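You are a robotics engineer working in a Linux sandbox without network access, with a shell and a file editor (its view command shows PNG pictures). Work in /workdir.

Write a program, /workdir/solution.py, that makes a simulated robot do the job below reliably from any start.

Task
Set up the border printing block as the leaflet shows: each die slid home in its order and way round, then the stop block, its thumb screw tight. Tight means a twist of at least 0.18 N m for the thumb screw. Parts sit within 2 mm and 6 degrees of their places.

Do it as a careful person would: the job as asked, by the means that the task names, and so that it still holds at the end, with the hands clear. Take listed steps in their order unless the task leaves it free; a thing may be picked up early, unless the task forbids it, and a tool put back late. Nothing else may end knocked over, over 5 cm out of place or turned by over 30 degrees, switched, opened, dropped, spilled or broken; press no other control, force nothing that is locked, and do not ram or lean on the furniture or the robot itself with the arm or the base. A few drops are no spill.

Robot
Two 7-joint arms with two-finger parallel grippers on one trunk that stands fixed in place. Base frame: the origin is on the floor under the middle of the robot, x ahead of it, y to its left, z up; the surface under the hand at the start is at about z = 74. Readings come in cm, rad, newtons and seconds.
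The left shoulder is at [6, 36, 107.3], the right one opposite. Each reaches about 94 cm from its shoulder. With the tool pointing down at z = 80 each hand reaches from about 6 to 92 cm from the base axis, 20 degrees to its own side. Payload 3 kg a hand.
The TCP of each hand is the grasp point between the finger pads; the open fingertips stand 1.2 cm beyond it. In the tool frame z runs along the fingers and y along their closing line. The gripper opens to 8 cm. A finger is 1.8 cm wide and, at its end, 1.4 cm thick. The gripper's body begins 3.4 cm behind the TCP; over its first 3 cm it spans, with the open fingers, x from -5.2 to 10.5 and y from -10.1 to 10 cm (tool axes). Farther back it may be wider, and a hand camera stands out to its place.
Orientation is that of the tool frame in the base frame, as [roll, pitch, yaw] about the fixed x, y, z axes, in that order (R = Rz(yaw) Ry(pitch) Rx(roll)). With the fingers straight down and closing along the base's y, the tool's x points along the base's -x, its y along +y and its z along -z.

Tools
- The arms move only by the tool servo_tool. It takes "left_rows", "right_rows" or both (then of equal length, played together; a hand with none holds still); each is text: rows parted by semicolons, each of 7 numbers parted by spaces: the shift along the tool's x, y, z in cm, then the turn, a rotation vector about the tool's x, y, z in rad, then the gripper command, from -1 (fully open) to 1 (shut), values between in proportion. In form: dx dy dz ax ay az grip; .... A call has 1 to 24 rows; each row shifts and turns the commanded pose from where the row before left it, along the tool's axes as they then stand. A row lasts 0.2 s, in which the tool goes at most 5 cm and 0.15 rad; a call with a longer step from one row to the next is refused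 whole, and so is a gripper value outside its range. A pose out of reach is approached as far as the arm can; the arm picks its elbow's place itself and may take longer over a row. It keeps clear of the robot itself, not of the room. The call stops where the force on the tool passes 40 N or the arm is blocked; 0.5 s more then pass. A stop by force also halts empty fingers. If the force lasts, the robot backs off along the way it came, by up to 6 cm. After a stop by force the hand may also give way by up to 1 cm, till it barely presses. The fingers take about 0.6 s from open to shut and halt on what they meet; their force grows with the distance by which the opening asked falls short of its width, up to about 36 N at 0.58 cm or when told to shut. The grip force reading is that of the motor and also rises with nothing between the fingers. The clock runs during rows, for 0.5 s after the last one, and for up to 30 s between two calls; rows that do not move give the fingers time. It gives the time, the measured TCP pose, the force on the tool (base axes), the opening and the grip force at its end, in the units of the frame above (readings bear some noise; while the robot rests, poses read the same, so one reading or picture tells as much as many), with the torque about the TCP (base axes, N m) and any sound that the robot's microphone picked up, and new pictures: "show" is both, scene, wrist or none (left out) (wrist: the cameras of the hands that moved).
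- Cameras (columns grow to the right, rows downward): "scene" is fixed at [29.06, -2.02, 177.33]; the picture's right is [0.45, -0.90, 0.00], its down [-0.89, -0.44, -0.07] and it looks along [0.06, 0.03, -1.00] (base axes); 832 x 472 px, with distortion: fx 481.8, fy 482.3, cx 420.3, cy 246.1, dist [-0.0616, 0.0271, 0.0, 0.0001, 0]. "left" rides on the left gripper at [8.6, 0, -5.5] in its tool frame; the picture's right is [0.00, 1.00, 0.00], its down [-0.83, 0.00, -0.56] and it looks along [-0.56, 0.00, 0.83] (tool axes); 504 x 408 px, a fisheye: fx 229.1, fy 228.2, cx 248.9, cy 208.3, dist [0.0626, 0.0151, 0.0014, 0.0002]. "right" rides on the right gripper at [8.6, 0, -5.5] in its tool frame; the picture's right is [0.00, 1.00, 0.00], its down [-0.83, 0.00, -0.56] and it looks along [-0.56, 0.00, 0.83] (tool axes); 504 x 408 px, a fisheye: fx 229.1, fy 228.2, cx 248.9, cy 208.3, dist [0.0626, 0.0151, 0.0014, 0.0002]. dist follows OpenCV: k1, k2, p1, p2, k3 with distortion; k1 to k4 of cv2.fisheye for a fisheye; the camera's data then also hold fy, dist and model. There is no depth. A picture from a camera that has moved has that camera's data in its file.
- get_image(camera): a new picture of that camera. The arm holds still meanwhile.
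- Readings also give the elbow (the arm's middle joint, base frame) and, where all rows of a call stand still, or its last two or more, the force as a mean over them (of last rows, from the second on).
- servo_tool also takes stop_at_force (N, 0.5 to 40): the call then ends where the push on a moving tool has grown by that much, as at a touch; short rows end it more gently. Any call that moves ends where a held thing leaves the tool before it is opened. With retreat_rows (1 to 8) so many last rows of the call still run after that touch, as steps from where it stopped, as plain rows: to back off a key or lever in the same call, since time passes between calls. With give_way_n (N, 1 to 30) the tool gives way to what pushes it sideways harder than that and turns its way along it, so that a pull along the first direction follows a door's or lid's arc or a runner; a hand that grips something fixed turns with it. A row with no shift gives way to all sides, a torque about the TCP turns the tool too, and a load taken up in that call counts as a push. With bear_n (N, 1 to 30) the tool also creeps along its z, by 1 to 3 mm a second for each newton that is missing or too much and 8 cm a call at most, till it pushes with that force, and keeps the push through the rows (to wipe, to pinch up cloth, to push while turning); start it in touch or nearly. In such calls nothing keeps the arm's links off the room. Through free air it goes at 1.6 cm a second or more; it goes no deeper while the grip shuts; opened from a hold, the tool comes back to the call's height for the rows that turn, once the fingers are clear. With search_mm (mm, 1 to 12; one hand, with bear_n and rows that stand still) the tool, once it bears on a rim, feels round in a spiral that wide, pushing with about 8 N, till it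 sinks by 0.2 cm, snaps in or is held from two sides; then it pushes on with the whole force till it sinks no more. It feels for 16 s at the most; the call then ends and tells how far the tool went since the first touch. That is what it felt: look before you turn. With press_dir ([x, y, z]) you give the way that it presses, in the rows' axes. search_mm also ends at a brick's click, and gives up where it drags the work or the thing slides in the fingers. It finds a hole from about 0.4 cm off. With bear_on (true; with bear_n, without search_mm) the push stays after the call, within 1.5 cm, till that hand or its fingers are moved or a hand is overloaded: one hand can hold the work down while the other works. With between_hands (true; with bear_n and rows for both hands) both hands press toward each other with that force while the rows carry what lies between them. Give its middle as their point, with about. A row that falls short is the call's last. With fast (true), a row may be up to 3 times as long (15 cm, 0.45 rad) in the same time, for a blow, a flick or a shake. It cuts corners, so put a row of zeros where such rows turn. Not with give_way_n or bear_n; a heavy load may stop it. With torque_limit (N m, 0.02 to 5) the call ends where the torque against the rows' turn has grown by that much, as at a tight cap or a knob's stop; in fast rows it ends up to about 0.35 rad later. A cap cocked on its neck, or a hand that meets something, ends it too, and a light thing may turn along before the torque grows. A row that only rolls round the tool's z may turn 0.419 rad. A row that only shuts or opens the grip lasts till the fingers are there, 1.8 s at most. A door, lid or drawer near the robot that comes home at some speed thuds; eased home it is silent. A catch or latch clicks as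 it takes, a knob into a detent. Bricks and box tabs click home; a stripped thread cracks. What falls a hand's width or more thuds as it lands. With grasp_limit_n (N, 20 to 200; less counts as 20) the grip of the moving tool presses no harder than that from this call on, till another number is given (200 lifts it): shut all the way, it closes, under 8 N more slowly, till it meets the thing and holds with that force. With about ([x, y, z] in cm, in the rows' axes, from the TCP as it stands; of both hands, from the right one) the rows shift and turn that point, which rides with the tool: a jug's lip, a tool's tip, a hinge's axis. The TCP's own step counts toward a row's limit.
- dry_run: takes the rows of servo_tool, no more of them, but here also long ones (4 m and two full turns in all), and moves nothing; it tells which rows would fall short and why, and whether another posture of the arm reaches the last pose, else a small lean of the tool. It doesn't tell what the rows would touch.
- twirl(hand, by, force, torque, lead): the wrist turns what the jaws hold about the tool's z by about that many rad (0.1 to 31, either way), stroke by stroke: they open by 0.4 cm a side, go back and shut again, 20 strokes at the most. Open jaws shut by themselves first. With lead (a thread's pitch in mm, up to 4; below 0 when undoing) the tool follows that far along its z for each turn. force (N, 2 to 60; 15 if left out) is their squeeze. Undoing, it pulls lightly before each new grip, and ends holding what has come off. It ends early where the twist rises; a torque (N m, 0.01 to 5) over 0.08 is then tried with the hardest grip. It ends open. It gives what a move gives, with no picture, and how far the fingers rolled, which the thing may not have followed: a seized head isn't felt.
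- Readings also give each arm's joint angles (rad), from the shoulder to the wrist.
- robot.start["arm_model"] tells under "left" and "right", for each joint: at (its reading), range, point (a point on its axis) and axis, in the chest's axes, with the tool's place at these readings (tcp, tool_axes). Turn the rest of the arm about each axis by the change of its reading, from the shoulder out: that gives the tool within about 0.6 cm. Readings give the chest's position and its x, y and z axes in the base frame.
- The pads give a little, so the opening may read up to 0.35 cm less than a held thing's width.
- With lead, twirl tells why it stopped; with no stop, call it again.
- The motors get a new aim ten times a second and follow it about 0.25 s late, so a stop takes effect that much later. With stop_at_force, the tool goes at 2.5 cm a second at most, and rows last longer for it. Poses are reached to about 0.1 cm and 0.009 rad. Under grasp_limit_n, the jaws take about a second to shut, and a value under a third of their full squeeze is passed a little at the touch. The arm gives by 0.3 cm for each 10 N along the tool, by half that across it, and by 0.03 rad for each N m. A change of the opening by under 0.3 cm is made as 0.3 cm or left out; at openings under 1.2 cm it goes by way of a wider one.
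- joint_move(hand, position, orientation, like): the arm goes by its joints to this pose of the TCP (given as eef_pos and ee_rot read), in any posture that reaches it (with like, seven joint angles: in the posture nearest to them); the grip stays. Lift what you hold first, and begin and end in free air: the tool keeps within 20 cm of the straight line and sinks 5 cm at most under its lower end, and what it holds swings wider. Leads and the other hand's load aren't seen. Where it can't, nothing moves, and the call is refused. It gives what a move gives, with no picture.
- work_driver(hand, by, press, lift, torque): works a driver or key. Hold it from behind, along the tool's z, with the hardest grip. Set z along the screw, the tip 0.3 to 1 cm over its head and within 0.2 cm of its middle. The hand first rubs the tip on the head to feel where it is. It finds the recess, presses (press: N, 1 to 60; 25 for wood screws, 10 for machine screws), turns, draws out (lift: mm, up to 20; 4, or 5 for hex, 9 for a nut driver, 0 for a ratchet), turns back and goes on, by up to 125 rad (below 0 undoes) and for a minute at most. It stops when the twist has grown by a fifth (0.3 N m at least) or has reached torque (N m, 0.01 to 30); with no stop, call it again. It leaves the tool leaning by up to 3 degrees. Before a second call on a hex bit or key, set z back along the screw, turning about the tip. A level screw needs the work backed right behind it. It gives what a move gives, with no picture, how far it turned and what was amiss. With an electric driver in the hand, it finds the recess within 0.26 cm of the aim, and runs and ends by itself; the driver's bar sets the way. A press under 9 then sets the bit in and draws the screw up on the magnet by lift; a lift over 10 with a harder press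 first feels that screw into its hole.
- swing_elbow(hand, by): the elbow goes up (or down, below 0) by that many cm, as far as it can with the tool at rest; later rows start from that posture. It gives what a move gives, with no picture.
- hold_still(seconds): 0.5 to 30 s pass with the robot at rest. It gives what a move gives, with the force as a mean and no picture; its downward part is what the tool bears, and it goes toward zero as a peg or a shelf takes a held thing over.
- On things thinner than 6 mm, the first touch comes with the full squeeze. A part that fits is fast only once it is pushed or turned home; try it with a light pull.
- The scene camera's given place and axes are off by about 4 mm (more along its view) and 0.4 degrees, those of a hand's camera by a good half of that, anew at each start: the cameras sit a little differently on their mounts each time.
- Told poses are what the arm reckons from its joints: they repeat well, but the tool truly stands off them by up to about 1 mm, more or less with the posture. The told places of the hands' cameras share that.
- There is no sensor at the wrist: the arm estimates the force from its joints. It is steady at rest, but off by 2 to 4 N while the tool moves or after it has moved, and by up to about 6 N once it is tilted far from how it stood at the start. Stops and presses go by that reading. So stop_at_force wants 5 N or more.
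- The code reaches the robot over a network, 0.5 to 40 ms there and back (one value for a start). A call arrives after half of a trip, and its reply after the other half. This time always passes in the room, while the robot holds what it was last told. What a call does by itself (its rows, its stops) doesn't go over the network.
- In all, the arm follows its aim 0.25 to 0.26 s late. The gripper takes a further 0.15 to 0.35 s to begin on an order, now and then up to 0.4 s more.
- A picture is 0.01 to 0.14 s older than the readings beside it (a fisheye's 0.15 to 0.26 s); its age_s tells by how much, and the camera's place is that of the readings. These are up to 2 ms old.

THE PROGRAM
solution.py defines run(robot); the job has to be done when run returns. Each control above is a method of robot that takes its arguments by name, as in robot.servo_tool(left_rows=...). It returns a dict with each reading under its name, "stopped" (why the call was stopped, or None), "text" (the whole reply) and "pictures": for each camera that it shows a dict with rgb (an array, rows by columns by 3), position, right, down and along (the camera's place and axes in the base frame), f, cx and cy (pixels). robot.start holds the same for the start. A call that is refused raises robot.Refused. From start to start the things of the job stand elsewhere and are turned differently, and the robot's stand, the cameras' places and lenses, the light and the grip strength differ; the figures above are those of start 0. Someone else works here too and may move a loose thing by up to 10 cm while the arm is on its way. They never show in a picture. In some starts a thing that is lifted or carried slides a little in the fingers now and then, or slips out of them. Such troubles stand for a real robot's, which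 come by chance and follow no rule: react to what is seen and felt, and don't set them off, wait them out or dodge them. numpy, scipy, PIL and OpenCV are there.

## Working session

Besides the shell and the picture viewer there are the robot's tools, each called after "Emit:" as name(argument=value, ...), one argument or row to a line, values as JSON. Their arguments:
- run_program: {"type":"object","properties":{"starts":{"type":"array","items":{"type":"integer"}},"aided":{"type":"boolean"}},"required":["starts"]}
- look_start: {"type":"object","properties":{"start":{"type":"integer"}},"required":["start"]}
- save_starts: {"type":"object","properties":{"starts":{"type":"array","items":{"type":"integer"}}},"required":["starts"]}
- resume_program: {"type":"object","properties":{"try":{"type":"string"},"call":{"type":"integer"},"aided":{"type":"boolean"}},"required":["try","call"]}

Start 0 reads:
clock: 0.0
left_eef_pos: [64.58, 18.19, 105.35]
left_ee_rot: [-3.141, 0.002, -3.141]
left_ft_force: [0.0, 0.0, 0.0]
left_torque: [0.0, 0.0, 0.0]
left_width: 7.99
left_grip_force: 0.0
left_joint angles: [0.201, 0.208, 0.101, 1.845, -0.024, 1.087, 0.311]
left_elbow: [20.1, 32.3, 136.51]
right_eef_pos: [58.22, -27.54, 102.33]
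right_ee_rot: [-3.141, 0.0, -3.14]
right_ft_force: [0.0, 0.0, 0.0]
right_torque: [0.0, 0.0, 0.0]
right_width: 7.99
right_grip_force: 0.0
right_joint angles: [0.087, -0.002, 0.073, 2.201, 0.0, 0.944, 0.161]
right_elbow: [14.09, -34.71, 138.91]
chest position: [0.0, 0.01, 107.29]
chest axes: [[1.0, 0.0004, 0.0], [-0.0004, 1.0, 0.0], [0.0, 0.0, 1.0]]
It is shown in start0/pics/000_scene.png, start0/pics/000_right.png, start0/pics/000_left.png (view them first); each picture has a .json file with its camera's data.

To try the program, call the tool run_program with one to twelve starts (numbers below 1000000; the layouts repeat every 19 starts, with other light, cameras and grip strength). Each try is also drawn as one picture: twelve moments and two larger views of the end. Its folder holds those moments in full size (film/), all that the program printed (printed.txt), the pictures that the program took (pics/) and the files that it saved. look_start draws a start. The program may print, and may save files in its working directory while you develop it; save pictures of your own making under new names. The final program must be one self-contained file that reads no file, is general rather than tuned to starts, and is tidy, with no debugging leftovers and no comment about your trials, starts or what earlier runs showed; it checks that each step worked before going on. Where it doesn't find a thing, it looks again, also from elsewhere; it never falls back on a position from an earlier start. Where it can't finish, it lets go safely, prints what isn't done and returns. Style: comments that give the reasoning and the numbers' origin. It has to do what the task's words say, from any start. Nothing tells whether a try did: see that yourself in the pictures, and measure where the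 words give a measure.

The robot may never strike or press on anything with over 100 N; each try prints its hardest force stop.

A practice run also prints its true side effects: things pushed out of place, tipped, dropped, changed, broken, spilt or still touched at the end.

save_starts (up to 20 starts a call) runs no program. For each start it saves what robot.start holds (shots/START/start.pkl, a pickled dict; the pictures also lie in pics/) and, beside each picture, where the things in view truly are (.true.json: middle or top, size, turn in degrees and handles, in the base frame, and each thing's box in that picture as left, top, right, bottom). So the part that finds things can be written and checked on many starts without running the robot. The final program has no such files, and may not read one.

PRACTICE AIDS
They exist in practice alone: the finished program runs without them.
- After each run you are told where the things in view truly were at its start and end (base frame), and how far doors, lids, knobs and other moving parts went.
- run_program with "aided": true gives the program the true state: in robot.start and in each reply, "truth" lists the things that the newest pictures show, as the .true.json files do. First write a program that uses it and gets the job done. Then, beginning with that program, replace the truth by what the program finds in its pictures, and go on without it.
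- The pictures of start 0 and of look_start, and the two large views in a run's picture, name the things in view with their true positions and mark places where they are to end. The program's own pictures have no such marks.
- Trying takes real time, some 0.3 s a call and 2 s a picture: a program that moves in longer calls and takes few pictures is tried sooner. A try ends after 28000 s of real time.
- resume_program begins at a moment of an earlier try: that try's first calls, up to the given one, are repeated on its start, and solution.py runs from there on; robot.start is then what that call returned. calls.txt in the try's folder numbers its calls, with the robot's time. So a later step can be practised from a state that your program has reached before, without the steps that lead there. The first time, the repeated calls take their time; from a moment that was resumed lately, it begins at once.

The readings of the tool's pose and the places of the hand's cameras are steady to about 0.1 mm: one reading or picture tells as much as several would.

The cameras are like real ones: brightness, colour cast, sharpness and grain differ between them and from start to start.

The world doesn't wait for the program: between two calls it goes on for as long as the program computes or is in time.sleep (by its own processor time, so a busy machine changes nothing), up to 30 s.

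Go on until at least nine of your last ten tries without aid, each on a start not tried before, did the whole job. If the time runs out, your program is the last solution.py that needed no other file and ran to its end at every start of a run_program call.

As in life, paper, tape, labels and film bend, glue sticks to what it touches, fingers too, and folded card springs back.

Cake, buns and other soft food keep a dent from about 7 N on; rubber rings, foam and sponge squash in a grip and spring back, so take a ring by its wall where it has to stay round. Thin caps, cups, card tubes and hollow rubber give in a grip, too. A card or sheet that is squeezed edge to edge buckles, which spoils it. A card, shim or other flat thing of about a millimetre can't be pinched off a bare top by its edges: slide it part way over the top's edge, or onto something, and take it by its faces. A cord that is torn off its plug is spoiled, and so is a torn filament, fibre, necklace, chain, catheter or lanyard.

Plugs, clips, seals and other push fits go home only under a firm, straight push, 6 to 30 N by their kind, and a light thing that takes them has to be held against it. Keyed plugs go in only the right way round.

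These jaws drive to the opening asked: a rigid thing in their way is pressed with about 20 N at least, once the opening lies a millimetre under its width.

```bash
cd /workdir; ls -laR . | head -60; nproc; free -g; python3 -V
```

```text
.:
total 16
drwxr-xr-x  4 agent agent 4096 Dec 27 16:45 .
drwxr-xr-x 22 root  root  4096 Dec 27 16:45 ..
drwxr-xr-x  2 agent agent 4096 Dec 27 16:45 pics
drwxr-xr-x  3 agent agent 4096 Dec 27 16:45 start0

./pics:
total 8
drwxr-xr-x 2 agent agent 4096 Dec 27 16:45 .
drwxr-xr-x 4 agent agent 4096 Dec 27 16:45 ..

./start0:
total 12
drwxr-xr-x 3 agent agent 4096 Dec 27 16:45 .
drwxr-xr-x 4 agent agent 4096 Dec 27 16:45 ..
drwxr-xr-x 2 agent agent 4096 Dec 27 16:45 pics

./start0/pics:
total 1104
drwxr-xr-x 2 agent agent   4096 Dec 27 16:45 .
drwxr-xr-x 3 agent agent   4096 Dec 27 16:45 ..
-rw-r--r-- 1 agent agent    270 Jan  1  1970 000_left.json
-rw-r--r-- 1 agent agent 304462 Jan  1  1970 000_left.png
-rw-r--r-- 1 agent agent    270 Jan  1  1970 000_right.json
-rw-r--r-- 1 agent agent 252286 Jan  1  1970 000_right.png
-rw-r--r-- 1 agent agent    270 Jan  1  1970 000_scene.json
-rw-r--r-- 1 agent agent 548167 Jan  1  1970 000_scene.png
2
               total        used        free      shared  buff/cache   available
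Mem:               3           0           3           0           0           3
Swap:              0           0           0
Python 3.13.15
```

View /workdir/start0/pics/000_scene.png

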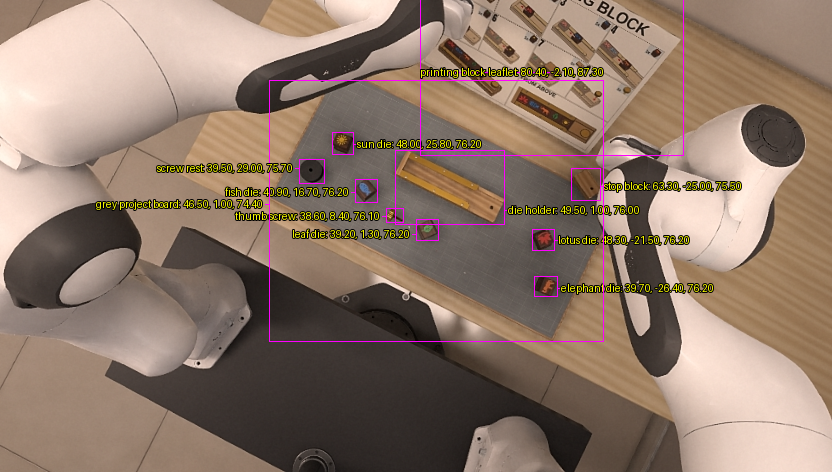

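View /workdir/start0/pics/000_right.png

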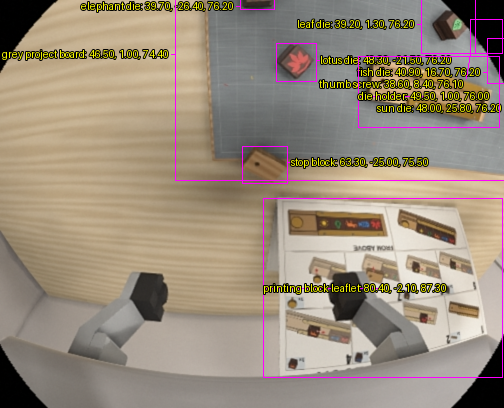

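View /workdir/start0/pics/000_left.png

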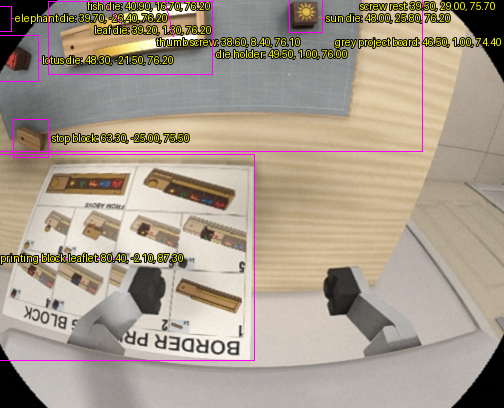

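Emit:
save_starts(
  starts=[0,1,2,3,4,5,6,7,8,9,10,11,12,13,14,15,16,17,18],
)

```text
shots/0: start.pkl, pics/000_scene.true.json, pics/000_right.true.json, pics/000_left.true.json
shots/1: start.pkl, pics/000_scene.true.json, pics/000_right.true.json, pics/000_left.true.json
shots/2: start.pkl, pics/000_scene.true.json, pics/000_right.true.json, pics/000_left.true.json
shots/3: start.pkl, pics/000_scene.true.json, pics/000_right.true.json, pics/000_left.true.json
shots/4: start.pkl, pics/000_scene.true.json, pics/000_right.true.json, pics/000_left.true.json
shots/5: start.pkl, pics/000_scene.true.json, pics/000_right.true.json, pics/000_left.true.json
shots/6: start.pkl, pics/000_scene.true.json, pics/000_right.true.json, pics/000_left.true.json
shots/7: start.pkl, pics/000_scene.true.json, pics/000_right.true.json, pics/000_left.true.json
shots/8: start.pkl, pics/000_scene.true.json, pics/000_right.true.json, pics/000_left.true.json
shots/9: start.pkl, pics/000_scene.true.json, pics/000_right.true.json, pics/000_left.true.json
shots/10: start.pkl, pics/000_scene.true.json, pics/000_right.true.json, pics/000_left.true.json
shots/11: start.pkl, pics/000_scene.true.json, pics/000_right.true.json, pics/000_left.true.json
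shots/12: start.pkl, pics/000_scene.true.json, pics/000_right.true.json, pics/000_left.true.json
shots/13: start.pkl, pics/000_scene.true.json, pics/000_right.true.json, pics/000_left.true.json
shots/14: start.pkl, pics/000_scene.true.json, pics/000_right.true.json, pics/000_left.true.json
shots/15: start.pkl, pics/000_scene.true.json, pics/000_right.true.json, pics/000_left.true.json
shots/16: start.pkl, pics/000_scene.true.json, pics/000_right.true.json, pics/000_left.true.json
shots/17: start.pkl, pics/000_scene.true.json, pics/000_right.true.json, pics/000_left.true.json
shots/18: start.pkl, pics/000_scene.true.json, pics/000_right.true.json, pics/000_left.true.json
```

```bash
cd /workdir; cat start0/pics/*.json; pip list 2>/dev/null
```

```text
{"position": [55.96, 18.18, 110.78], "right": [0.0018, 1.0, -0.0003], "down": [0.8265, -0.0013, 0.5629], "along": [0.5629, -0.0013, -0.8265], "f": 229.1, "cx": 248.9, "cy": 208.3, "fy": 228.2, "dist": [0.0626, 0.0151, 0.0014, 0.0002], "model": "fisheye", "age_s": 0.233}{"position": [49.66, -27.55, 107.79], "right": [0.0001, 1.0, -0.0004], "down": [0.8277, 0.0002, 0.5613], "along": [0.5613, -0.0004, -0.8277], "f": 229.1, "cx": 248.9, "cy": 208.3, "fy": 228.2, "dist": [0.0626, 0.0151, 0.0014, 0.0002], "model": "fisheye", "age_s": 0.212}{"position": [29.06, -2.02, 177.33], "right": [0.4451, -0.8955, 0.0], "down": [-0.8932, -0.444, -0.0707], "along": [0.0633, 0.0315, -0.9975], "f": 481.8, "cx": 420.3, "cy": 246.1, "fy": 482.3, "dist": [-0.0616, 0.0271, 0.0, 0.0001, 0], "model": "radial", "age_s": 0.063}
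```

```bash
cd /workdir; ls -R shots/0; cat shots/0/pics/000_scene.true.json; echo; python3 -c "
import pickle
d=pickle.load(open('shots/0/start.pkl','rb'))
for k,v in d.items():
    if k=='pictures':
        for c,p in v.items(): print(c,{a:(b.shape if a=='rgb' else b) for a,b in p.items()})
    else: print(k,repr(v))
import cv2,scipy,numpy,PIL; print(cv2.__version__,scipy.__version__,numpy.__version__,PIL.__version__)
"; python3 -c "import matplotlib" ; python3 -c "import torch"; python3 -c "import sklearn"; which gcc
```

```text
shots/0:
pics
start.pkl

shots/0/pics:
000_left.json
000_left.png
000_left.true.json
000_right.json
000_right.png
000_right.true.json
000_scene.json
000_scene.png
000_scene.true.json
{"time_s": 0.0, "things": [{"name": "lotus die", "centre": [48.3, -21.5, 76.2], "size": [3.2, 3.8, 2.9], "yaw": 141.0, "tilt": 0, "foot_top_z": [74.8, 77.7], "box": [532, 229, 554, 250]}, {"name": "fish die", "centre": [40.9, 16.7, 76.2], "size": [3.2, 3.8, 2.9], "yaw": -114.0, "tilt": 0, "foot_top_z": [74.8, 77.7], "box": [355, 179, 377, 202]}, {"name": "elephant die", "centre": [39.7, -26.4, 76.2], "size": [3.2, 3.8, 2.9], "yaw": 4.0, "tilt": 0, "foot_top_z": [74.8, 77.7], "box": [534, 276, 557, 296]}, {"name": "leaf die", "centre": [39.2, 1.3, 76.2], "size": [3.2, 3.8, 2.9], "yaw": -129.0, "tilt": 0, "foot_top_z": [74.8, 77.7], "box": [416, 219, 438, 240]}, {"name": "sun die", "centre": [48.0, 25.8, 76.2], "size": [3.2, 3.8, 2.9], "yaw": 96.0, "tilt": 0, "foot_top_z": [74.8, 77.7], "box": [332, 132, 353, 154]}, {"name": "stop block", "centre": [63.3, -25.0, 75.5], "size": [5.8, 3.8, 1.5], "yaw": -121.0, "tilt": 15, "foot_top_z": [74.0, 77.0], "box": [571, 168, 600, 200]}, {"name": "thumb screw", "centre": [38.6, 8.4, 76.1], "size": [2.6, 2.6, 3.2], "yaw": -86.0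, "tilt": 90, "foot_top_z": [74.8, 77.4], "box": [386, 208, 403, 222]}, {"name": "printing block leaflet", "centre": [80.4, -2.1, 87.3], "size": [42.0, 19.3, 26.5], "yaw": -93.0, "tilt": 0, "foot_top_z": [74.0, 100.5], "box": [420, -7, 683, 155]}, {"name": "die holder", "centre": [49.5, 1.0, 76.0], "size": [23.2, 5.6, 2.4], "yaw": -90.0, "tilt": 0, "foot_top_z": [74.8, 77.2], "box": [395, 150, 504, 224]}, {"name": "grey project board", "centre": [46.5, 1.0, 74.4], "size": [68.0, 33.0, 0.8], "yaw": -90.0, "tilt": 0, "foot_top_z": [74.0, 74.8], "box": [269, 80, 603, 341]}, {"name": "screw rest", "centre": [39.5, 29.0, 75.7], "size": [4.8, 4.8, 1.8], "yaw": -90.0, "tilt": 0, "foot_top_z": [74.8, 76.6], "box": [299, 159, 324, 183]}]}
stopped None
text 'clock: 0.0\nleft_eef_pos: [64.58, 18.19, 105.35]\nleft_ee_rot: [-3.141, 0.002, -3.141]\nleft_ft_force: [0.0, 0.0, 0.0]\nleft_torque: [0.0, 0.0, 0.0]\nleft_width: 7.99\nleft_grip_force: 0.0\nleft_joint angles: [0.201, 0.208, 0.101, 1.845, -0.024, 1.087, 0.311]\nleft_elbow: [20.1, 32.3, 136.51]\nright_eef_pos: [58.22, -27.54, 102.33]\nright_ee_rot: [-3.141, 0.0, -3.14]\nright_ft_force: [0.0, 0.0, 0.0]\nright_torque: [0.0, 0.0, 0.0]\nright_width: 7.99\nright_grip_force: 0.0\nright_joint angles: [0.087, -0.002, 0.073, 2.201, 0.0, 0.944, 0.161]\nright_elbow: [14.09, -34.71, 138.91]\nchest position: [0.0, 0.01, 107.29]\nchest axes: [[1.0, 0.0004, 0.0], [-0.0004, 1.0, 0.0], [0.0, 0.0, 1.0]]'
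clock 0.0
left_eef_pos [64.58, 18.19, 105.35]
left_ee_rot [-3.141, 0.002, -3.141]
left_ft_force [0.0, 0.0, 0.0]
left_torque [0.0, 0.0, 0.0]
left_width 7.99
left_grip_force 0.0
left_joint angles [0.201, 0.208, 0.101, 1.845, -0.024, 1.087, 0.311]
left_elbow [20.1, 32.3, 136.51]
right_eef_pos [58.22, -27.54, 102.33]
right_ee_rot [-3.141, 0.0, -3.14]
right_ft_force [0.0, 0.0, 0.0]
right_torque [0.0, 0.0, 0.0]
right_width 7.99
right_grip_force 0.0
right_joint angles [0.087, -0.002, 0.073, 2.201, 0.0, 0.944, 0.161]
right_elbow [14.09, -34.71, 138.91]
chest position [0.0, 0.01, 107.29]
chest axes [[1.0, 0.0004, 0.0], [-0.0004, 1.0, 0.0], [0.0, 0.0, 1.0]]
scene {'position': array([ 29.06,  -2.02, 177.33]), 'right': array([ 0.4451, -0.8955,  0.    ]), 'down': array([-0.8932, -0.444 , -0.0707]), 'along': array([ 0.0633,  0.0315, -0.9975]), 'f': 481.8, 'cx': 420.3, 'cy': 246.1, 'fy': 482.3, 'dist': array([-0.0616,  0.0271,  0.    ,  0.0001,  0.    ]), 'model': 'radial', 'age_s': 0.063, 'rgb': (472, 832, 3)}
right {'position': array([ 49.66, -27.55, 107.79]), 'right': array([ 1.e-04,  1.e+00, -4.e-04]), 'down': array([8.277e-01, 2.000e-04, 5.613e-01]), 'along': array([ 5.613e-01, -4.000e-04, -8.277e-01]), 'f': 229.1, 'cx': 248.9, 'cy': 208.3, 'fy': 228.2, 'dist': array([0.0626, 0.0151, 0.0014, 0.0002]), 'model': 'fisheye', 'age_s': 0.212, 'rgb': (408, 504, 3)}
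left {'position': array([ 55.96,  18.18, 110.78]), 'right': array([ 1.8e-03,  1.0e+00, -3.0e-04]), 'down': array([ 0.8265, -0.0013,  0.5629]), 'along': array([ 0.5629, -0.0013, -0.8265]), 'f': 229.1, 'cx': 248.9, 'cy': 208.3, 'fy': 228.2, 'dist': array([0.0626, 0.0151, 0.0014, 0.0002]), 'model': 'fisheye', 'age_s': 0.233, 'rgb': (408, 504, 3)}
arm_model {'left': {'at': [0.20141, 0.20839, 0.10123, 1.84499, -0.02391, 1.08804, 0.31049], 'range': [[-2.86234, 2.86234], [-1.72788, 1.72788], [-2.86234, 2.86234], [0.10472, 3.03687], [-2.86234, 2.86234], [-0.57596, 3.12414], [-3.64774, 2.07694]], 'point': [[6.0, 36.0, 0.0], [6.0, 36.0, 0.0], [12.4, 34.69, 30.92], [20.1, 32.27, 29.22], [56.2, 20.86, 18.75], [56.2, 20.86, 18.75], [64.59, 18.16, 8.06]], 'axis': [[0.0, 0.0, -1.0], [0.2001, 0.9798, 0.0], [-0.2026, 0.0414, -0.9784], [0.2959, 0.955, -0.0209], [-0.8437, 0.2716, 0.463], [0.3065, 0.9519, 0.0002], [-0.0013, 0.0002, 1.0]], 'slides': [False, False, False, False, False, False, False], 'tcp': [64.6, 18.16, -1.94], 'tool_axes': [[-1.0, 0.001, -0.0013], [0.001, 1.0, -0.0002], [0.0013, -0.0002, -1.0]]}, 'right': {'at': [0.08727, -0.00227, 0.07313, 2.20086, -0.00017, 0.9437, 0.15987], 'range': [[-2.86234, 2.86234], [-1.72788, 1.72788], [-2.86234, 2.86234], [0.10472, 3.03687], [-2.86234, 2.86234], [-0.57596, 3.12414], [-3.64774, 2.07694]], 'point': [[6.0, -36.0, 0.0], [6.0, -36.0, 0.0], [5.93, -36.01, 31.6], [14.07, -34.69, 31.62], [49.54, -28.96, 15.74], [49.54, -28.96, 15.74], [58.21, -27.56, 5.03]], 'axis': [[0.0, 0.0, 1.0], [-0.0871, 0.9962, 0.0], [-0.0022, -0.0002, 1.0], [-0.1596, 0.9872, -0.0002], [0.7989, 0.1291, -0.5874], [-0.1597, 0.9872, -0.0003], [-0.0008, -0.0004, -1.0]], 'slides': [False, False, False, False, False, False, False], 'tcp': [58.21, -27.56, -4.97], 'tool_axes':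 [[-1.0, -0.0005, 0.0008], [-0.0005, 1.0, -0.0004], [-0.0008, -0.0004, -1.0]]}}
4.12.0 1.16.1 2.3.5 12.3.0Traceback (most recent call last):
  File "<string>", line 1, in <module>
    import matplotlib
ModuleNotFoundError: No module named 'matplotlib'
Traceback (most recent call last):
  File "<string>", line 1, in <module>
    import torch
ModuleNotFoundError: No module named 'torch'
Traceback (most recent call last):
  File "<string>", line 1, in <module>
    import sklearn
ModuleNotFoundError: No module named 'sklearn'
which: no gcc in (/usr/local/sbin:/usr/local/bin:/usr/sbin:/usr/bin:/sbin:/bin)
```

Emit:
look_start(
  start=1,
)

```text
clock: 0.0
left_eef_pos: [50.42, 20.15, 104.18]
left_ee_rot: [-3.141, -0.001, 3.141]
left_ft_force: [0.0, 0.0, 0.0]
left_torque: [0.0, 0.0, 0.0]
left_width: 8.0
left_grip_force: 0.1
left_joint angles: [0.237, -0.192, 0.101, 2.365, 0.024, 0.969, 0.325]
left_elbow: [7.82, 34.69, 139.89]
right_eef_pos: [52.63, -24.39, 103.76]
right_ee_rot: [3.14, 0.002, 3.141]
right_ft_force: [0.0, 0.0, 0.0]
right_torque: [0.0, 0.0, 0.0]
right_width: 8.0
right_grip_force: 0.0
right_joint angles: [0.143, -0.162, 0.099, 2.346, 0.021, 0.956, 0.229]
right_elbow: [8.89, -34.81, 139.81]
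chest position: [-0.02, -0.01, 107.29]
chest axes: [[1.0, 0.0, 0.0], [0.0, 1.0, 0.0], [0.0, 0.0, 1.0]]
pictures: runs/002_start1/pics/000_scene.png, runs/002_start1/pics/000_right.png, runs/002_start1/pics/000_left.png
```

```bash
cd /workdir; python3 -c "
import cv2,numpy as np,json
ims=[cv2.imread(f'shots/{i}/pics/000_scene.png') for i in range(19)]
print([im.shape for im in ims])
for k in range(0,19,6):
    s=ims[k:k+6]
    s=[cv2.resize(x,(832,472)) for x in s]
    while len(s)<6: s.append(np.zeros_like(s[0]))
    cv2.imwrite(f'pics/scenes_{k}.png',np.vstack([np.hstack(s[i:i+2]) for i in (0,2,4)]))
for i in range(19):
    t={}
    for c in ('scene','left','right'):
        for x in json.load(open(f'shots/{i}/pics/000_{c}.true.json'))['things']: t[x['name']]=x
    print(i)
    for n,x in sorted(t.items()): print('   ',n,x['centre'],x['size'],x['yaw'],x['tilt'],x['foot_top_z'], {k:v for k,v in x.items() if k not in ('name','centre','size','yaw','tilt','foot_top_z','box')} or '')
"
```

```text
[(472, 832, 3), (472, 832, 3), (472, 832, 3), (472, 832, 3), (472, 832, 3), (472, 832, 3), (472, 832, 3), (472, 832, 3), (472, 832, 3), (472, 832, 3), (472, 832, 3), (472, 832, 3), (472, 832, 3), (472, 832, 3), (472, 832, 3), (472, 832, 3), (472, 832, 3), (472, 832, 3), (472, 832, 3)]
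0
    die holder [49.5, 1.0, 76.0] [23.2, 5.6, 2.4] -90.0 0 [74.8, 77.2] 
    elephant die [39.7, -26.4, 76.2] [3.2, 3.8, 2.9] 4.0 0 [74.8, 77.7] 
    fish die [40.9, 16.7, 76.2] [3.2, 3.8, 2.9] -114.0 0 [74.8, 77.7] 
    grey project board [46.5, 1.0, 74.4] [68.0, 33.0, 0.8] -90.0 0 [74.0, 74.8] 
    leaf die [39.2, 1.3, 76.2] [3.2, 3.8, 2.9] -129.0 0 [74.8, 77.7] 
    lotus die [48.3, -21.5, 76.2] [3.2, 3.8, 2.9] 141.0 0 [74.8, 77.7] 
    printing block leaflet [80.4, -2.1, 87.3] [42.0, 19.3, 26.5] -93.0 0 [74.0, 100.5] 
    screw rest [39.5, 29.0, 75.7] [4.8, 4.8, 1.8] -90.0 0 [74.8, 76.6] 
    stop block [63.3, -25.0, 75.5] [5.8, 3.8, 1.5] -121.0 15 [74.0, 77.0] 
    sun die [48.0, 25.8, 76.2] [3.2, 3.8, 2.9] 96.0 0 [74.8, 77.7] 
    thumb screw [38.6, 8.4, 76.1] [2.6, 2.6, 3.2] -86.0 90 [74.8, 77.4] 
1
    die holder [59.5, 11.0, 76.0] [23.2, 5.6, 2.4] -90.0 0 [74.8, 77.2] 
    elephant die [45.6, -7.7, 76.2] [3.2, 3.8, 2.9] -24.0 0 [74.8, 77.7] 
    fish die [68.9, 21.5, 76.2] [3.2, 3.8, 2.9] 152.0 0 [74.8, 77.7] 
    grey project board [56.5, 11.0, 74.4] [68.0, 33.0, 0.8] -90.0 0 [74.0, 74.8] 
    leaf die [41.3, 9.9, 76.2] [3.2, 3.8, 2.9] 71.0 0 [74.8, 77.7] 
    lotus die [52.2, -20.6, 76.2] [3.2, 3.8, 2.9] 63.0 0 [74.8, 77.7] 
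    screw rest [49.5, 39.0, 75.7] [4.8, 4.8, 1.8] -90.0 0 [74.8, 76.6] 
    stop block [51.5, 7.2, 75.5] [5.8, 3.8, 1.5] -43.0 0 [74.8, 76.3] 
    sun die [73.8, 0.5, 76.0] [3.2, 3.8, 2.9] -96.0 20 [74.0, 78.1] 
    thumb screw [45.7, 33.4, 76.1] [2.6, 2.6, 3.2] 22.0 90 [74.8, 77.4] 
2
    die holder [64.5, 6.0, 76.0] [23.2, 5.6, 2.4] -90.0 0 [74.8, 77.2] 
    elephant die [59.1, -14.4, 76.2] [3.2, 3.8, 2.9] -1.0 0 [74.8, 77.7] 
    fish die [77.2, 18.6, 76.2] [3.2, 3.8, 2.9] -119.0 0 [74.8, 77.7] 
    grey project board [61.5, 6.0, 74.4] [68.0, 33.0, 0.8] -90.0 0 [74.0, 74.8] 
    leaf die [75.8, 8.3, 76.2] [3.2, 3.8, 2.9] -15.0 0 [74.8, 77.7] 
    lotus die [54.8, -21.9, 76.2] [3.2, 3.8, 2.9] 46.0 0 [74.8, 77.7] 
    printing block leaflet [93.5, 1.2, 87.3] [42.0, 19.3, 26.5] -84.0 0 [74.0, 100.5] 
    screw rest [54.5, 34.0, 75.7] [4.8, 4.8, 1.8] -90.0 0 [74.8, 76.6] 
    stop block [46.2, -8.5, 75.5] [5.8, 3.8, 1.5] 8.0 0 [74.8, 76.3] 
    sun die [48.3, 38.9, 76.2] [3.2, 3.8, 2.9] -71.0 0 [74.8, 77.7] 
    thumb screw [59.4, 36.8, 76.1] [2.6, 2.6, 3.2] -132.0 90 [74.8, 77.4] 
3
    die holder [49.5, -4.0, 76.0] [23.2, 5.6, 2.4] -90.0 0 [74.8, 77.2] 
    elephant die [44.2, -25.6, 76.2] [3.2, 3.8, 2.9] 155.0 0 [74.8, 77.7] 
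    fish die [29.3, 9.9, 76.1] [3.2, 3.8, 2.9] -82.0 22 [74.0, 78.2] 
    grey project board [46.5, -4.0, 74.4] [68.0, 33.0, 0.8] -90.0 0 [74.0, 74.8] 
    leaf die [38.1, 9.4, 76.2] [3.2, 3.8, 2.9] -120.0 0 [74.8, 77.7] 
    lotus die [38.2, -35.6, 76.2] [3.2, 3.8, 2.9] -104.0 0 [74.8, 77.7] 
    printing block leaflet [78.2, -5.2, 87.3] [42.0, 19.3, 26.5] -84.0 0 [74.0, 100.5] 
    screw rest [39.5, 24.0, 75.7] [4.8, 4.8, 1.8] -90.0 0 [74.8, 76.6] 
    stop block [56.7, -31.5, 75.5] [5.8, 3.8, 1.5] -156.0 0 [74.8, 76.3] 
    sun die [57.4, -3.3, 76.2] [3.2, 3.8, 2.9] 117.0 0 [74.8, 77.7] 
    thumb screw [59.4, 5.1, 76.1] [2.6, 2.6, 3.2] 83.0 90 [74.8, 77.4] 
4
    die holder [49.5, -4.0, 76.0] [23.2, 5.6, 2.4] -90.0 0 [74.8, 77.2] 
    elephant die [48.2, -20.9, 76.2] [3.2, 3.8, 2.9] -19.0 0 [74.8, 77.7] 
    fish die [54.4, 23.4, 76.2] [3.2, 3.8, 2.9] 8.0 0 [74.8, 77.7] 
    grey project board [46.5, -4.0, 74.4] [68.0, 33.0, 0.8] -90.0 0 [74.0, 74.8] 
    leaf die [45.8, 11.3, 76.2] [3.2, 3.8, 2.9] 167.0 0 [74.8, 77.7] 
    lotus die [37.1, -30.9, 76.2] [3.2, 3.8, 2.9] 114.0 0 [74.8, 77.7] 
    printing block leaflet [79.7, -6.1, 87.3] [42.0, 19.3, 26.5] -88.0 0 [74.0, 100.5] 
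    screw rest [39.5, 24.0, 75.7] [4.8, 4.8, 1.8] -90.0 0 [74.8, 76.6] 
    stop block [57.5, -21.0, 75.5] [5.8, 3.8, 1.5] -39.0 0 [74.8, 76.3] 
    sun die [61.8, 10.2, 76.2] [3.2, 3.8, 2.9] 179.0 0 [74.8, 77.7] 
    thumb screw [32.7, -2.2, 76.1] [2.6, 2.6, 3.2] 19.0 90 [74.8, 77.4] 
5
    die holder [49.5, 6.0, 76.0] [23.2, 5.6, 2.4] -90.0 0 [74.8, 77.2] 
    elephant die [41.3, -15.8, 76.2] [3.2, 3.8, 2.9] -108.0 0 [74.8, 77.7] 
    fish die [33.7, 17.9, 76.2] [3.2, 3.8, 2.9] 144.0 0 [74.8, 77.7] 
    grey project board [46.5, 6.0, 74.4] [68.0, 33.0, 0.8] -90.0 0 [74.0, 74.8] 
    leaf die [55.8, 16.2, 76.2] [3.2, 3.8, 2.9] 1.0 0 [74.8, 77.7] 
    lotus die [36.1, -23.5, 76.2] [3.2, 3.8, 2.9] -46.0 0 [74.8, 77.7] 
    printing block leaflet [81.3, 3.5, 87.3] [42.0, 19.3, 26.5] -74.0 0 [74.0, 100.5] 
    screw rest [39.5, 34.0, 75.7] [4.8, 4.8, 1.8] -90.0 0 [74.8, 76.6] 
    stop block [36.0, 11.5, 75.5] [5.8, 3.8, 1.5] -173.0 0 [74.8, 76.3] 
    sun die [60.3, 26.4, 76.2] [3.2, 3.8, 2.9] -87.0 0 [74.8, 77.7] 
    thumb screw [42.5, 16.8, 76.1] [2.6, 2.6, 3.2] -177.0 90 [74.8, 77.4] 
6
    die holder [59.5, 1.0, 76.0] [23.2, 5.6, 2.4] -90.0 0 [74.8, 77.2] 
    elephant die [48.7, -27.9, 76.2] [3.2, 3.8, 2.9] 135.0 0 [74.8, 77.7] 
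    fish die [65.9, 6.3, 76.2] [3.2, 3.8, 2.9] -103.0 0 [74.8, 77.7] 
    grey project board [56.5, 1.0, 74.4] [68.0, 33.0, 0.8] -90.0 0 [74.0, 74.8] 
    leaf die [50.0, -1.6, 76.2] [3.2, 3.8, 2.9] 19.0 0 [74.8, 77.7] 
    lotus die [50.6, -11.5, 76.2] [3.2, 3.8, 2.9] -47.0 0 [74.8, 77.7] 
    printing block leaflet [90.5, -5.3, 87.3] [42.0, 19.3, 26.5] -93.0 0 [74.0, 100.5] 
    screw rest [49.5, 29.0, 75.7] [4.8, 4.8, 1.8] -90.0 0 [74.8, 76.6] 
    stop block [61.7, -17.9, 75.5] [5.8, 3.8, 1.5] 90.0 0 [74.8, 76.3] 
    sun die [40.5, 29.9, 76.2] [3.2, 3.8, 2.9] -103.0 0 [74.8, 77.7] 
    thumb screw [39.5, -4.1, 76.1] [2.6, 2.6, 3.2] -60.0 90 [74.5, 77.6] 
7
    die holder [59.5, -4.0, 76.0] [23.2, 5.6, 2.4] -90.0 0 [74.8, 77.2] 
    elephant die [57.3, -24.2, 76.2] [3.2, 3.8, 2.9] -124.0 0 [74.8, 77.7] 
    fish die [71.2, 11.1, 76.2] [3.2, 3.8, 2.9] 24.0 0 [74.8, 77.7] 
    grey project board [56.5, -4.0, 74.4] [68.0, 33.0, 0.8] -90.0 0 [74.0, 74.8] 
    leaf die [68.8, 0.0, 76.2] [3.2, 3.8, 2.9] 115.0 0 [74.8, 77.7] 
    lotus die [46.9, -34.4, 76.2] [3.2, 3.8, 2.9] -70.0 0 [74.8, 77.7] 
    printing block leaflet [89.4, -8.7, 87.3] [42.0, 19.3, 26.5] -87.0 0 [74.0, 100.5] 
    screw rest [49.5, 24.0, 75.7] [4.8, 4.8, 1.8] -90.0 0 [74.8, 76.6] 
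    stop block [49.0, -15.3, 75.5] [5.8, 3.8, 1.5] 111.0 0 [74.8, 76.3] 
    sun die [70.2, -7.0, 76.2] [3.2, 3.8, 2.9] -68.0 0 [74.8, 77.7] 
    thumb screw [50.2, -1.7, 76.1] [2.6, 2.6, 3.2] -1.0 90 [74.8, 77.4] 
8
    die holder [64.5, -4.0, 76.0] [23.2, 5.6, 2.4] -90.0 0 [74.8, 77.2] 
    elephant die [56.0, -34.6, 76.2] [3.2, 3.8, 2.9] -58.0 0 [74.8, 77.7] 
    fish die [51.7, -3.9, 76.2] [3.2, 3.8, 2.9] 39.0 0 [74.8, 77.7] 
    grey project board [61.5, -4.0, 74.4] [68.0, 33.0, 0.8] -90.0 0 [74.0, 74.8] 
    leaf die [74.8, 25.6, 76.2] [3.2, 3.8, 2.9] 115.0 0 [74.8, 77.7] 
    lotus die [62.2, -32.5, 76.2] [3.2, 3.8, 2.9] 149.0 0 [74.8, 77.7] 
    printing block leaflet [95.4, -9.9, 87.3] [42.0, 19.3, 26.5] -86.0 0 [74.0, 100.5] 
    screw rest [54.5, 24.0, 75.7] [4.8, 4.8, 1.8] -90.0 0 [74.8, 76.6] 
    stop block [46.9, -18.4, 75.5] [5.8, 3.8, 1.5] -22.0 0 [74.8, 76.3] 
    sun die [77.8, -7.6, 76.2] [3.2, 3.8, 2.9] 148.0 0 [74.8, 77.7] 
    thumb screw [71.1, 2.1, 76.1] [2.6, 2.6, 3.2] 116.0 90 [74.8, 77.4] 
9
    die holder [49.5, 1.0, 76.0] [23.2, 5.6, 2.4] -90.0 0 [74.8, 77.2] 
    elephant die [47.7, -18.4, 76.2] [3.2, 3.8, 2.9] 6.0 0 [74.8, 77.7] 
    fish die [31.0, 13.4, 76.2] [3.2, 3.8, 2.9] 125.0 0 [74.8, 77.7] 
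    grey project board [46.5, 1.0, 74.4] [68.0, 33.0, 0.8] -90.0 0 [74.0, 74.8] 
    leaf die [30.1, -7.7, 76.2] [3.2, 3.8, 2.9] -19.0 0 [74.8, 77.7] 
    lotus die [38.2, -12.5, 76.2] [3.2, 3.8, 2.9] 168.0 0 [74.8, 77.7] 
    printing block leaflet [79.9, -2.3, 87.3] [42.0, 19.3, 26.5] -87.0 0 [74.0, 100.5] 
    screw rest [39.5, 29.0, 75.7] [4.8, 4.8, 1.8] -90.0 0 [74.8, 76.6] 
    stop block [62.4, 3.5, 75.5] [5.8, 3.8, 1.5] 85.0 0 [74.8, 76.3] 
    sun die [52.2, 26.4, 76.2] [3.2, 3.8, 2.9] -111.0 0 [74.8, 77.7] 
    thumb screw [60.4, 20.3, 76.1] [2.6, 2.6, 3.2] -40.0 90 [74.8, 77.4] 
10
    die holder [44.5, 6.0, 76.0] [23.2, 5.6, 2.4] -90.0 0 [74.8, 77.2] 
    elephant die [42.0, -15.8, 76.2] [3.2, 3.8, 2.9] -142.0 0 [74.8, 77.7] 
    fish die [25.5, 19.0, 76.2] [3.2, 3.8, 2.9] 81.0 0 [74.8, 77.7] 
    grey project board [41.5, 6.0, 74.4] [68.0, 33.0, 0.8] -90.0 0 [74.0, 74.8] 
    leaf die [57.5, 24.4, 76.2] [3.2, 3.8, 2.9] 180.0 0 [74.8, 77.7] 
    lotus die [43.0, -22.9, 76.2] [3.2, 3.8, 2.9] 176.0 0 [74.8, 77.7] 
    printing block leaflet [75.7, 3.1, 87.3] [42.0, 19.3, 26.5] -92.0 0 [74.0, 100.5] 
    screw rest [34.5, 34.0, 75.7] [4.8, 4.8, 1.8] -90.0 0 [74.8, 76.6] 
    stop block [28.4, 2.1, 75.5] [5.8, 3.8, 1.5] 179.0 0 [74.8, 76.3] 
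    sun die [58.7, 4.0, 76.1] [3.2, 3.8, 2.9] -105.0 21 [73.9, 78.3] 
    thumb screw [51.2, 10.2, 76.1] [2.6, 2.6, 3.2] -84.0 90 [74.8, 77.4] 
11
    die holder [64.5, -14.0, 76.0] [23.2, 5.6, 2.4] -90.0 0 [74.8, 77.2] 
    elephant die [52.6, -29.4, 76.2] [3.2, 3.8, 2.9] -36.0 0 [74.8, 77.7] 
    fish die [76.8, -12.1, 76.2] [3.2, 3.8, 2.9] 45.0 0 [74.8, 77.7] 
    grey project board [61.5, -14.0, 74.4] [68.0, 33.0, 0.8] -90.0 0 [74.0, 74.8] 
    leaf die [61.1, 3.5, 76.2] [3.2, 3.8, 2.9] 46.0 0 [74.8, 77.7] 
    lotus die [58.6, -35.7, 76.2] [3.2, 3.8, 2.9] -161.0 0 [74.8, 77.7] 
    printing block leaflet [95.4, -21.5, 87.3] [42.0, 19.3, 26.5] -78.0 0 [74.0, 100.5] 
    screw rest [54.5, 14.0, 75.7] [4.8, 4.8, 1.8] -90.0 0 [74.8, 76.6] 
    stop block [75.1, -36.3, 75.5] [5.8, 3.8, 1.5] 139.0 0 [74.8, 76.3] 
    sun die [54.5, -4.5, 76.2] [3.2, 3.8, 2.9] -99.0 0 [74.8, 77.7] 
    thumb screw [46.4, -9.6, 76.1] [2.6, 2.6, 3.2] 124.0 90 [74.8, 77.4] 
12
    die holder [54.5, -9.0, 76.0] [23.2, 5.6, 2.4] -90.0 0 [74.8, 77.2] 
    elephant die [46.1, -36.1, 76.2] [3.2, 3.8, 2.9] 92.0 0 [74.8, 77.7] 
    fish die [35.6, -1.7, 76.2] [3.2, 3.8, 2.9] -90.0 0 [74.8, 77.7] 
    grey project board [51.5, -9.0, 74.4] [68.0, 33.0, 0.8] -90.0 0 [74.0, 74.8] 
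    leaf die [46.5, -8.8, 76.2] [3.2, 3.8, 2.9] 130.0 0 [74.8, 77.7] 
    lotus die [41.0, -29.7, 76.2] [3.2, 3.8, 2.9] 66.0 0 [74.8, 77.7] 
    printing block leaflet [82.2, -12.2, 87.3] [42.0, 19.3, 26.5] -87.0 0 [74.0, 100.5] 
    screw rest [44.5, 19.0, 75.7] [4.8, 4.8, 1.8] -90.0 0 [74.8, 76.6] 
    stop block [45.0, -17.9, 75.5] [5.8, 3.8, 1.5] 38.0 0 [74.8, 76.3] 
    sun die [64.9, -10.2, 76.2] [3.2, 3.8, 2.9] 105.0 0 [74.8, 77.7] 
    thumb screw [67.7, 13.3, 76.1] [2.6, 2.6, 3.2] 53.0 90 [74.8, 77.4] 
13
    die holder [64.5, 6.0, 76.0] [23.2, 5.6, 2.4] -90.0 0 [74.8, 77.2] 
    elephant die [56.4, -14.4, 76.2] [3.2, 3.8, 2.9] -16.0 0 [74.8, 77.7] 
    fish die [71.5, 6.1, 76.2] [3.2, 3.8, 2.9] 63.0 0 [74.8, 77.7] 
    grey project board [61.5, 6.0, 74.4] [68.0, 33.0, 0.8] -90.0 0 [74.0, 74.8] 
    leaf die [52.0, -4.9, 76.2] [3.2, 3.8, 2.9] 162.0 0 [74.8, 77.7] 
    lotus die [53.8, -20.1, 76.2] [3.2, 3.8, 2.9] 175.0 0 [74.8, 77.7] 
    screw rest [54.5, 34.0, 75.7] [4.8, 4.8, 1.8] -90.0 0 [74.8, 76.6] 
    stop block [58.3, -29.0, 75.3] [5.8, 3.8, 1.5] 8.0 16 [74.0, 76.6] 
    sun die [52.3, 6.3, 76.2] [3.2, 3.8, 2.9] -132.0 0 [74.8, 77.7] 
    thumb screw [41.8, 14.3, 75.6] [2.6, 2.6, 3.2] -151.0 180 [74.0, 77.2] 
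14
    die holder [59.5, -9.0, 76.0] [23.2, 5.6, 2.4] -90.0 0 [74.8, 77.2] 
    elephant die [53.9, -36.7, 76.2] [3.2, 3.8, 2.9] -13.0 0 [74.8, 77.7] 
    fish die [60.9, 23.1, 76.2] [3.2, 3.8, 2.9] -94.0 0 [74.8, 77.7] 
    grey project board [56.5, -9.0, 74.4] [68.0, 33.0, 0.8] -90.0 0 [74.0, 74.8] 
    leaf die [42.7, 3.8, 76.2] [3.2, 3.8, 2.9] 54.0 0 [74.8, 77.7] 
    lotus die [47.5, -37.4, 76.2] [3.2, 3.8, 2.9] 140.0 0 [74.8, 77.7] 
    screw rest [49.5, 19.0, 75.7] [4.8, 4.8, 1.8] -90.0 0 [74.8, 76.6] 
    stop block [45.3, -11.2, 75.5] [5.8, 3.8, 1.5] -167.0 0 [74.8, 76.3] 
    sun die [71.6, -1.5, 76.2] [3.2, 3.8, 2.9] -117.0 0 [74.8, 77.7] 
    thumb screw [42.0, -3.4, 76.1] [2.6, 2.6, 3.2] 14.0 90 [74.8, 77.4] 
15
    die holder [44.5, 6.0, 76.0] [23.2, 5.6, 2.4] -90.0 0 [74.8, 77.2] 
    elephant die [41.4, -19.4, 76.2] [3.2, 3.8, 2.9] 22.0 0 [74.8, 77.7] 
    fish die [32.5, 7.5, 76.2] [3.2, 3.8, 2.9] 146.0 0 [74.8, 77.7] 
    grey project board [41.5, 6.0, 74.4] [68.0, 33.0, 0.8] -90.0 0 [74.0, 74.8] 
    leaf die [27.4, -1.8, 76.2] [3.2, 3.8, 2.9] -164.0 0 [74.8, 77.7] 
    lotus die [32.1, -13.3, 76.2] [3.2, 3.8, 2.9] 150.0 0 [74.8, 77.7] 
    printing block leaflet [75.2, 0.3, 87.3] [42.0, 19.3, 26.5] -83.0 0 [74.0, 100.5] 
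    screw rest [34.5, 34.0, 75.7] [4.8, 4.8, 1.8] -90.0 0 [74.8, 76.6] 
    stop block [55.3, 2.3, 75.5] [5.8, 3.8, 1.5] -119.0 0 [74.8, 76.3] 
    sun die [25.4, 9.7, 76.2] [3.2, 3.8, 2.9] -140.0 0 [74.8, 77.7] 
    thumb screw [54.4, 15.5, 76.1] [2.6, 2.6, 3.2] 154.0 90 [74.8, 77.4] 
16
    die holder [54.5, 1.0, 76.0] [23.2, 5.6, 2.4] -90.0 0 [74.8, 77.2] 
    elephant die [49.3, -28.5, 76.2] [3.2, 3.8, 2.9] -42.0 0 [74.8, 77.7] 
    fish die [45.4, 3.1, 76.2] [3.2, 3.8, 2.9] -96.0 0 [74.8, 77.7] 
    grey project board [51.5, 1.0, 74.4] [68.0, 33.0, 0.8] -90.0 0 [74.0, 74.8] 
    leaf die [38.8, 4.8, 76.2] [3.2, 3.8, 2.9] -25.0 0 [74.8, 77.7] 
    lotus die [47.6, -19.3, 76.2] [3.2, 3.8, 2.9] 23.0 0 [74.8, 77.7] 
    screw rest [44.5, 29.0, 75.7] [4.8, 4.8, 1.8] -90.0 0 [74.8, 76.6] 
    stop block [38.9, -5.4, 75.5] [5.8, 3.8, 1.5] 60.0 0 [74.8, 76.3] 
    sun die [62.1, -5.0, 76.2] [3.2, 3.8, 2.9] 102.0 0 [74.8, 77.7] 
    thumb screw [38.9, 26.8, 76.1] [2.6, 2.6, 3.2] 99.0 90 [74.8, 77.4] 
17
    die holder [59.5, -4.0, 76.0] [23.2, 5.6, 2.4] -90.0 0 [74.8, 77.2] 
    elephant die [54.0, -36.4, 76.2] [3.2, 3.8, 2.9] 95.0 0 [74.8, 77.7] 
    fish die [52.7, 17.0, 76.2] [3.2, 3.8, 2.9] 52.0 0 [74.8, 77.7] 
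    grey project board [56.5, -4.0, 74.4] [68.0, 33.0, 0.8] -90.0 0 [74.0, 74.8] 
    leaf die [45.7, 14.9, 76.2] [3.2, 3.8, 2.9] -109.0 0 [74.8, 77.7] 
    lotus die [56.2, -21.9, 76.2] [3.2, 3.8, 2.9] 60.0 0 [74.8, 77.7] 
    screw rest [49.5, 24.0, 75.7] [4.8, 4.8, 1.8] -90.0 0 [74.8, 76.6] 
    stop block [48.3, -1.9, 75.5] [5.8, 3.8, 1.5] -179.0 0 [74.8, 76.3] 
    sun die [41.7, 21.0, 76.2] [3.2, 3.8, 2.9] 114.0 0 [74.8, 77.7] 
    thumb screw [52.6, 29.2, 76.1] [2.6, 2.6, 3.2] 174.0 90 [74.8, 77.4] 
18
    die holder [54.5, -4.0, 76.0] [23.2, 5.6, 2.4] -90.0 0 [74.8, 77.2] 
    elephant die [44.8, -34.8, 76.2] [3.2, 3.8, 2.9] -86.0 0 [74.8, 77.7] 
    fish die [64.0, 27.4, 76.2] [3.2, 3.8, 2.9] -37.0 0 [74.8, 77.7] 
    grey project board [51.5, -4.0, 74.4] [68.0, 33.0, 0.8] -90.0 0 [74.0, 74.8] 
    leaf die [42.7, 9.6, 76.2] [3.2, 3.8, 2.9] 158.0 0 [74.8, 77.7] 
    lotus die [45.0, -28.1, 76.2] [3.2, 3.8, 2.9] -34.0 0 [74.8, 77.7] 
    printing block leaflet [83.2, -14.8, 87.3] [42.0, 19.3, 26.5] -101.0 0 [74.0, 100.5] 
    screw rest [44.5, 24.0, 75.7] [4.8, 4.8, 1.8] -90.0 0 [74.8, 76.6] 
    stop block [63.6, -9.5, 75.5] [5.8, 3.8, 1.5] 43.0 0 [74.8, 76.3] 
    sun die [56.1, 31.5, 75.9] [3.2, 3.8, 2.9] 13.0 14 [74.0, 77.9] 
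    thumb screw [39.5, 3.4, 76.1] [2.6, 2.6, 3.2] 118.0 90 [74.8, 77.4] 
```

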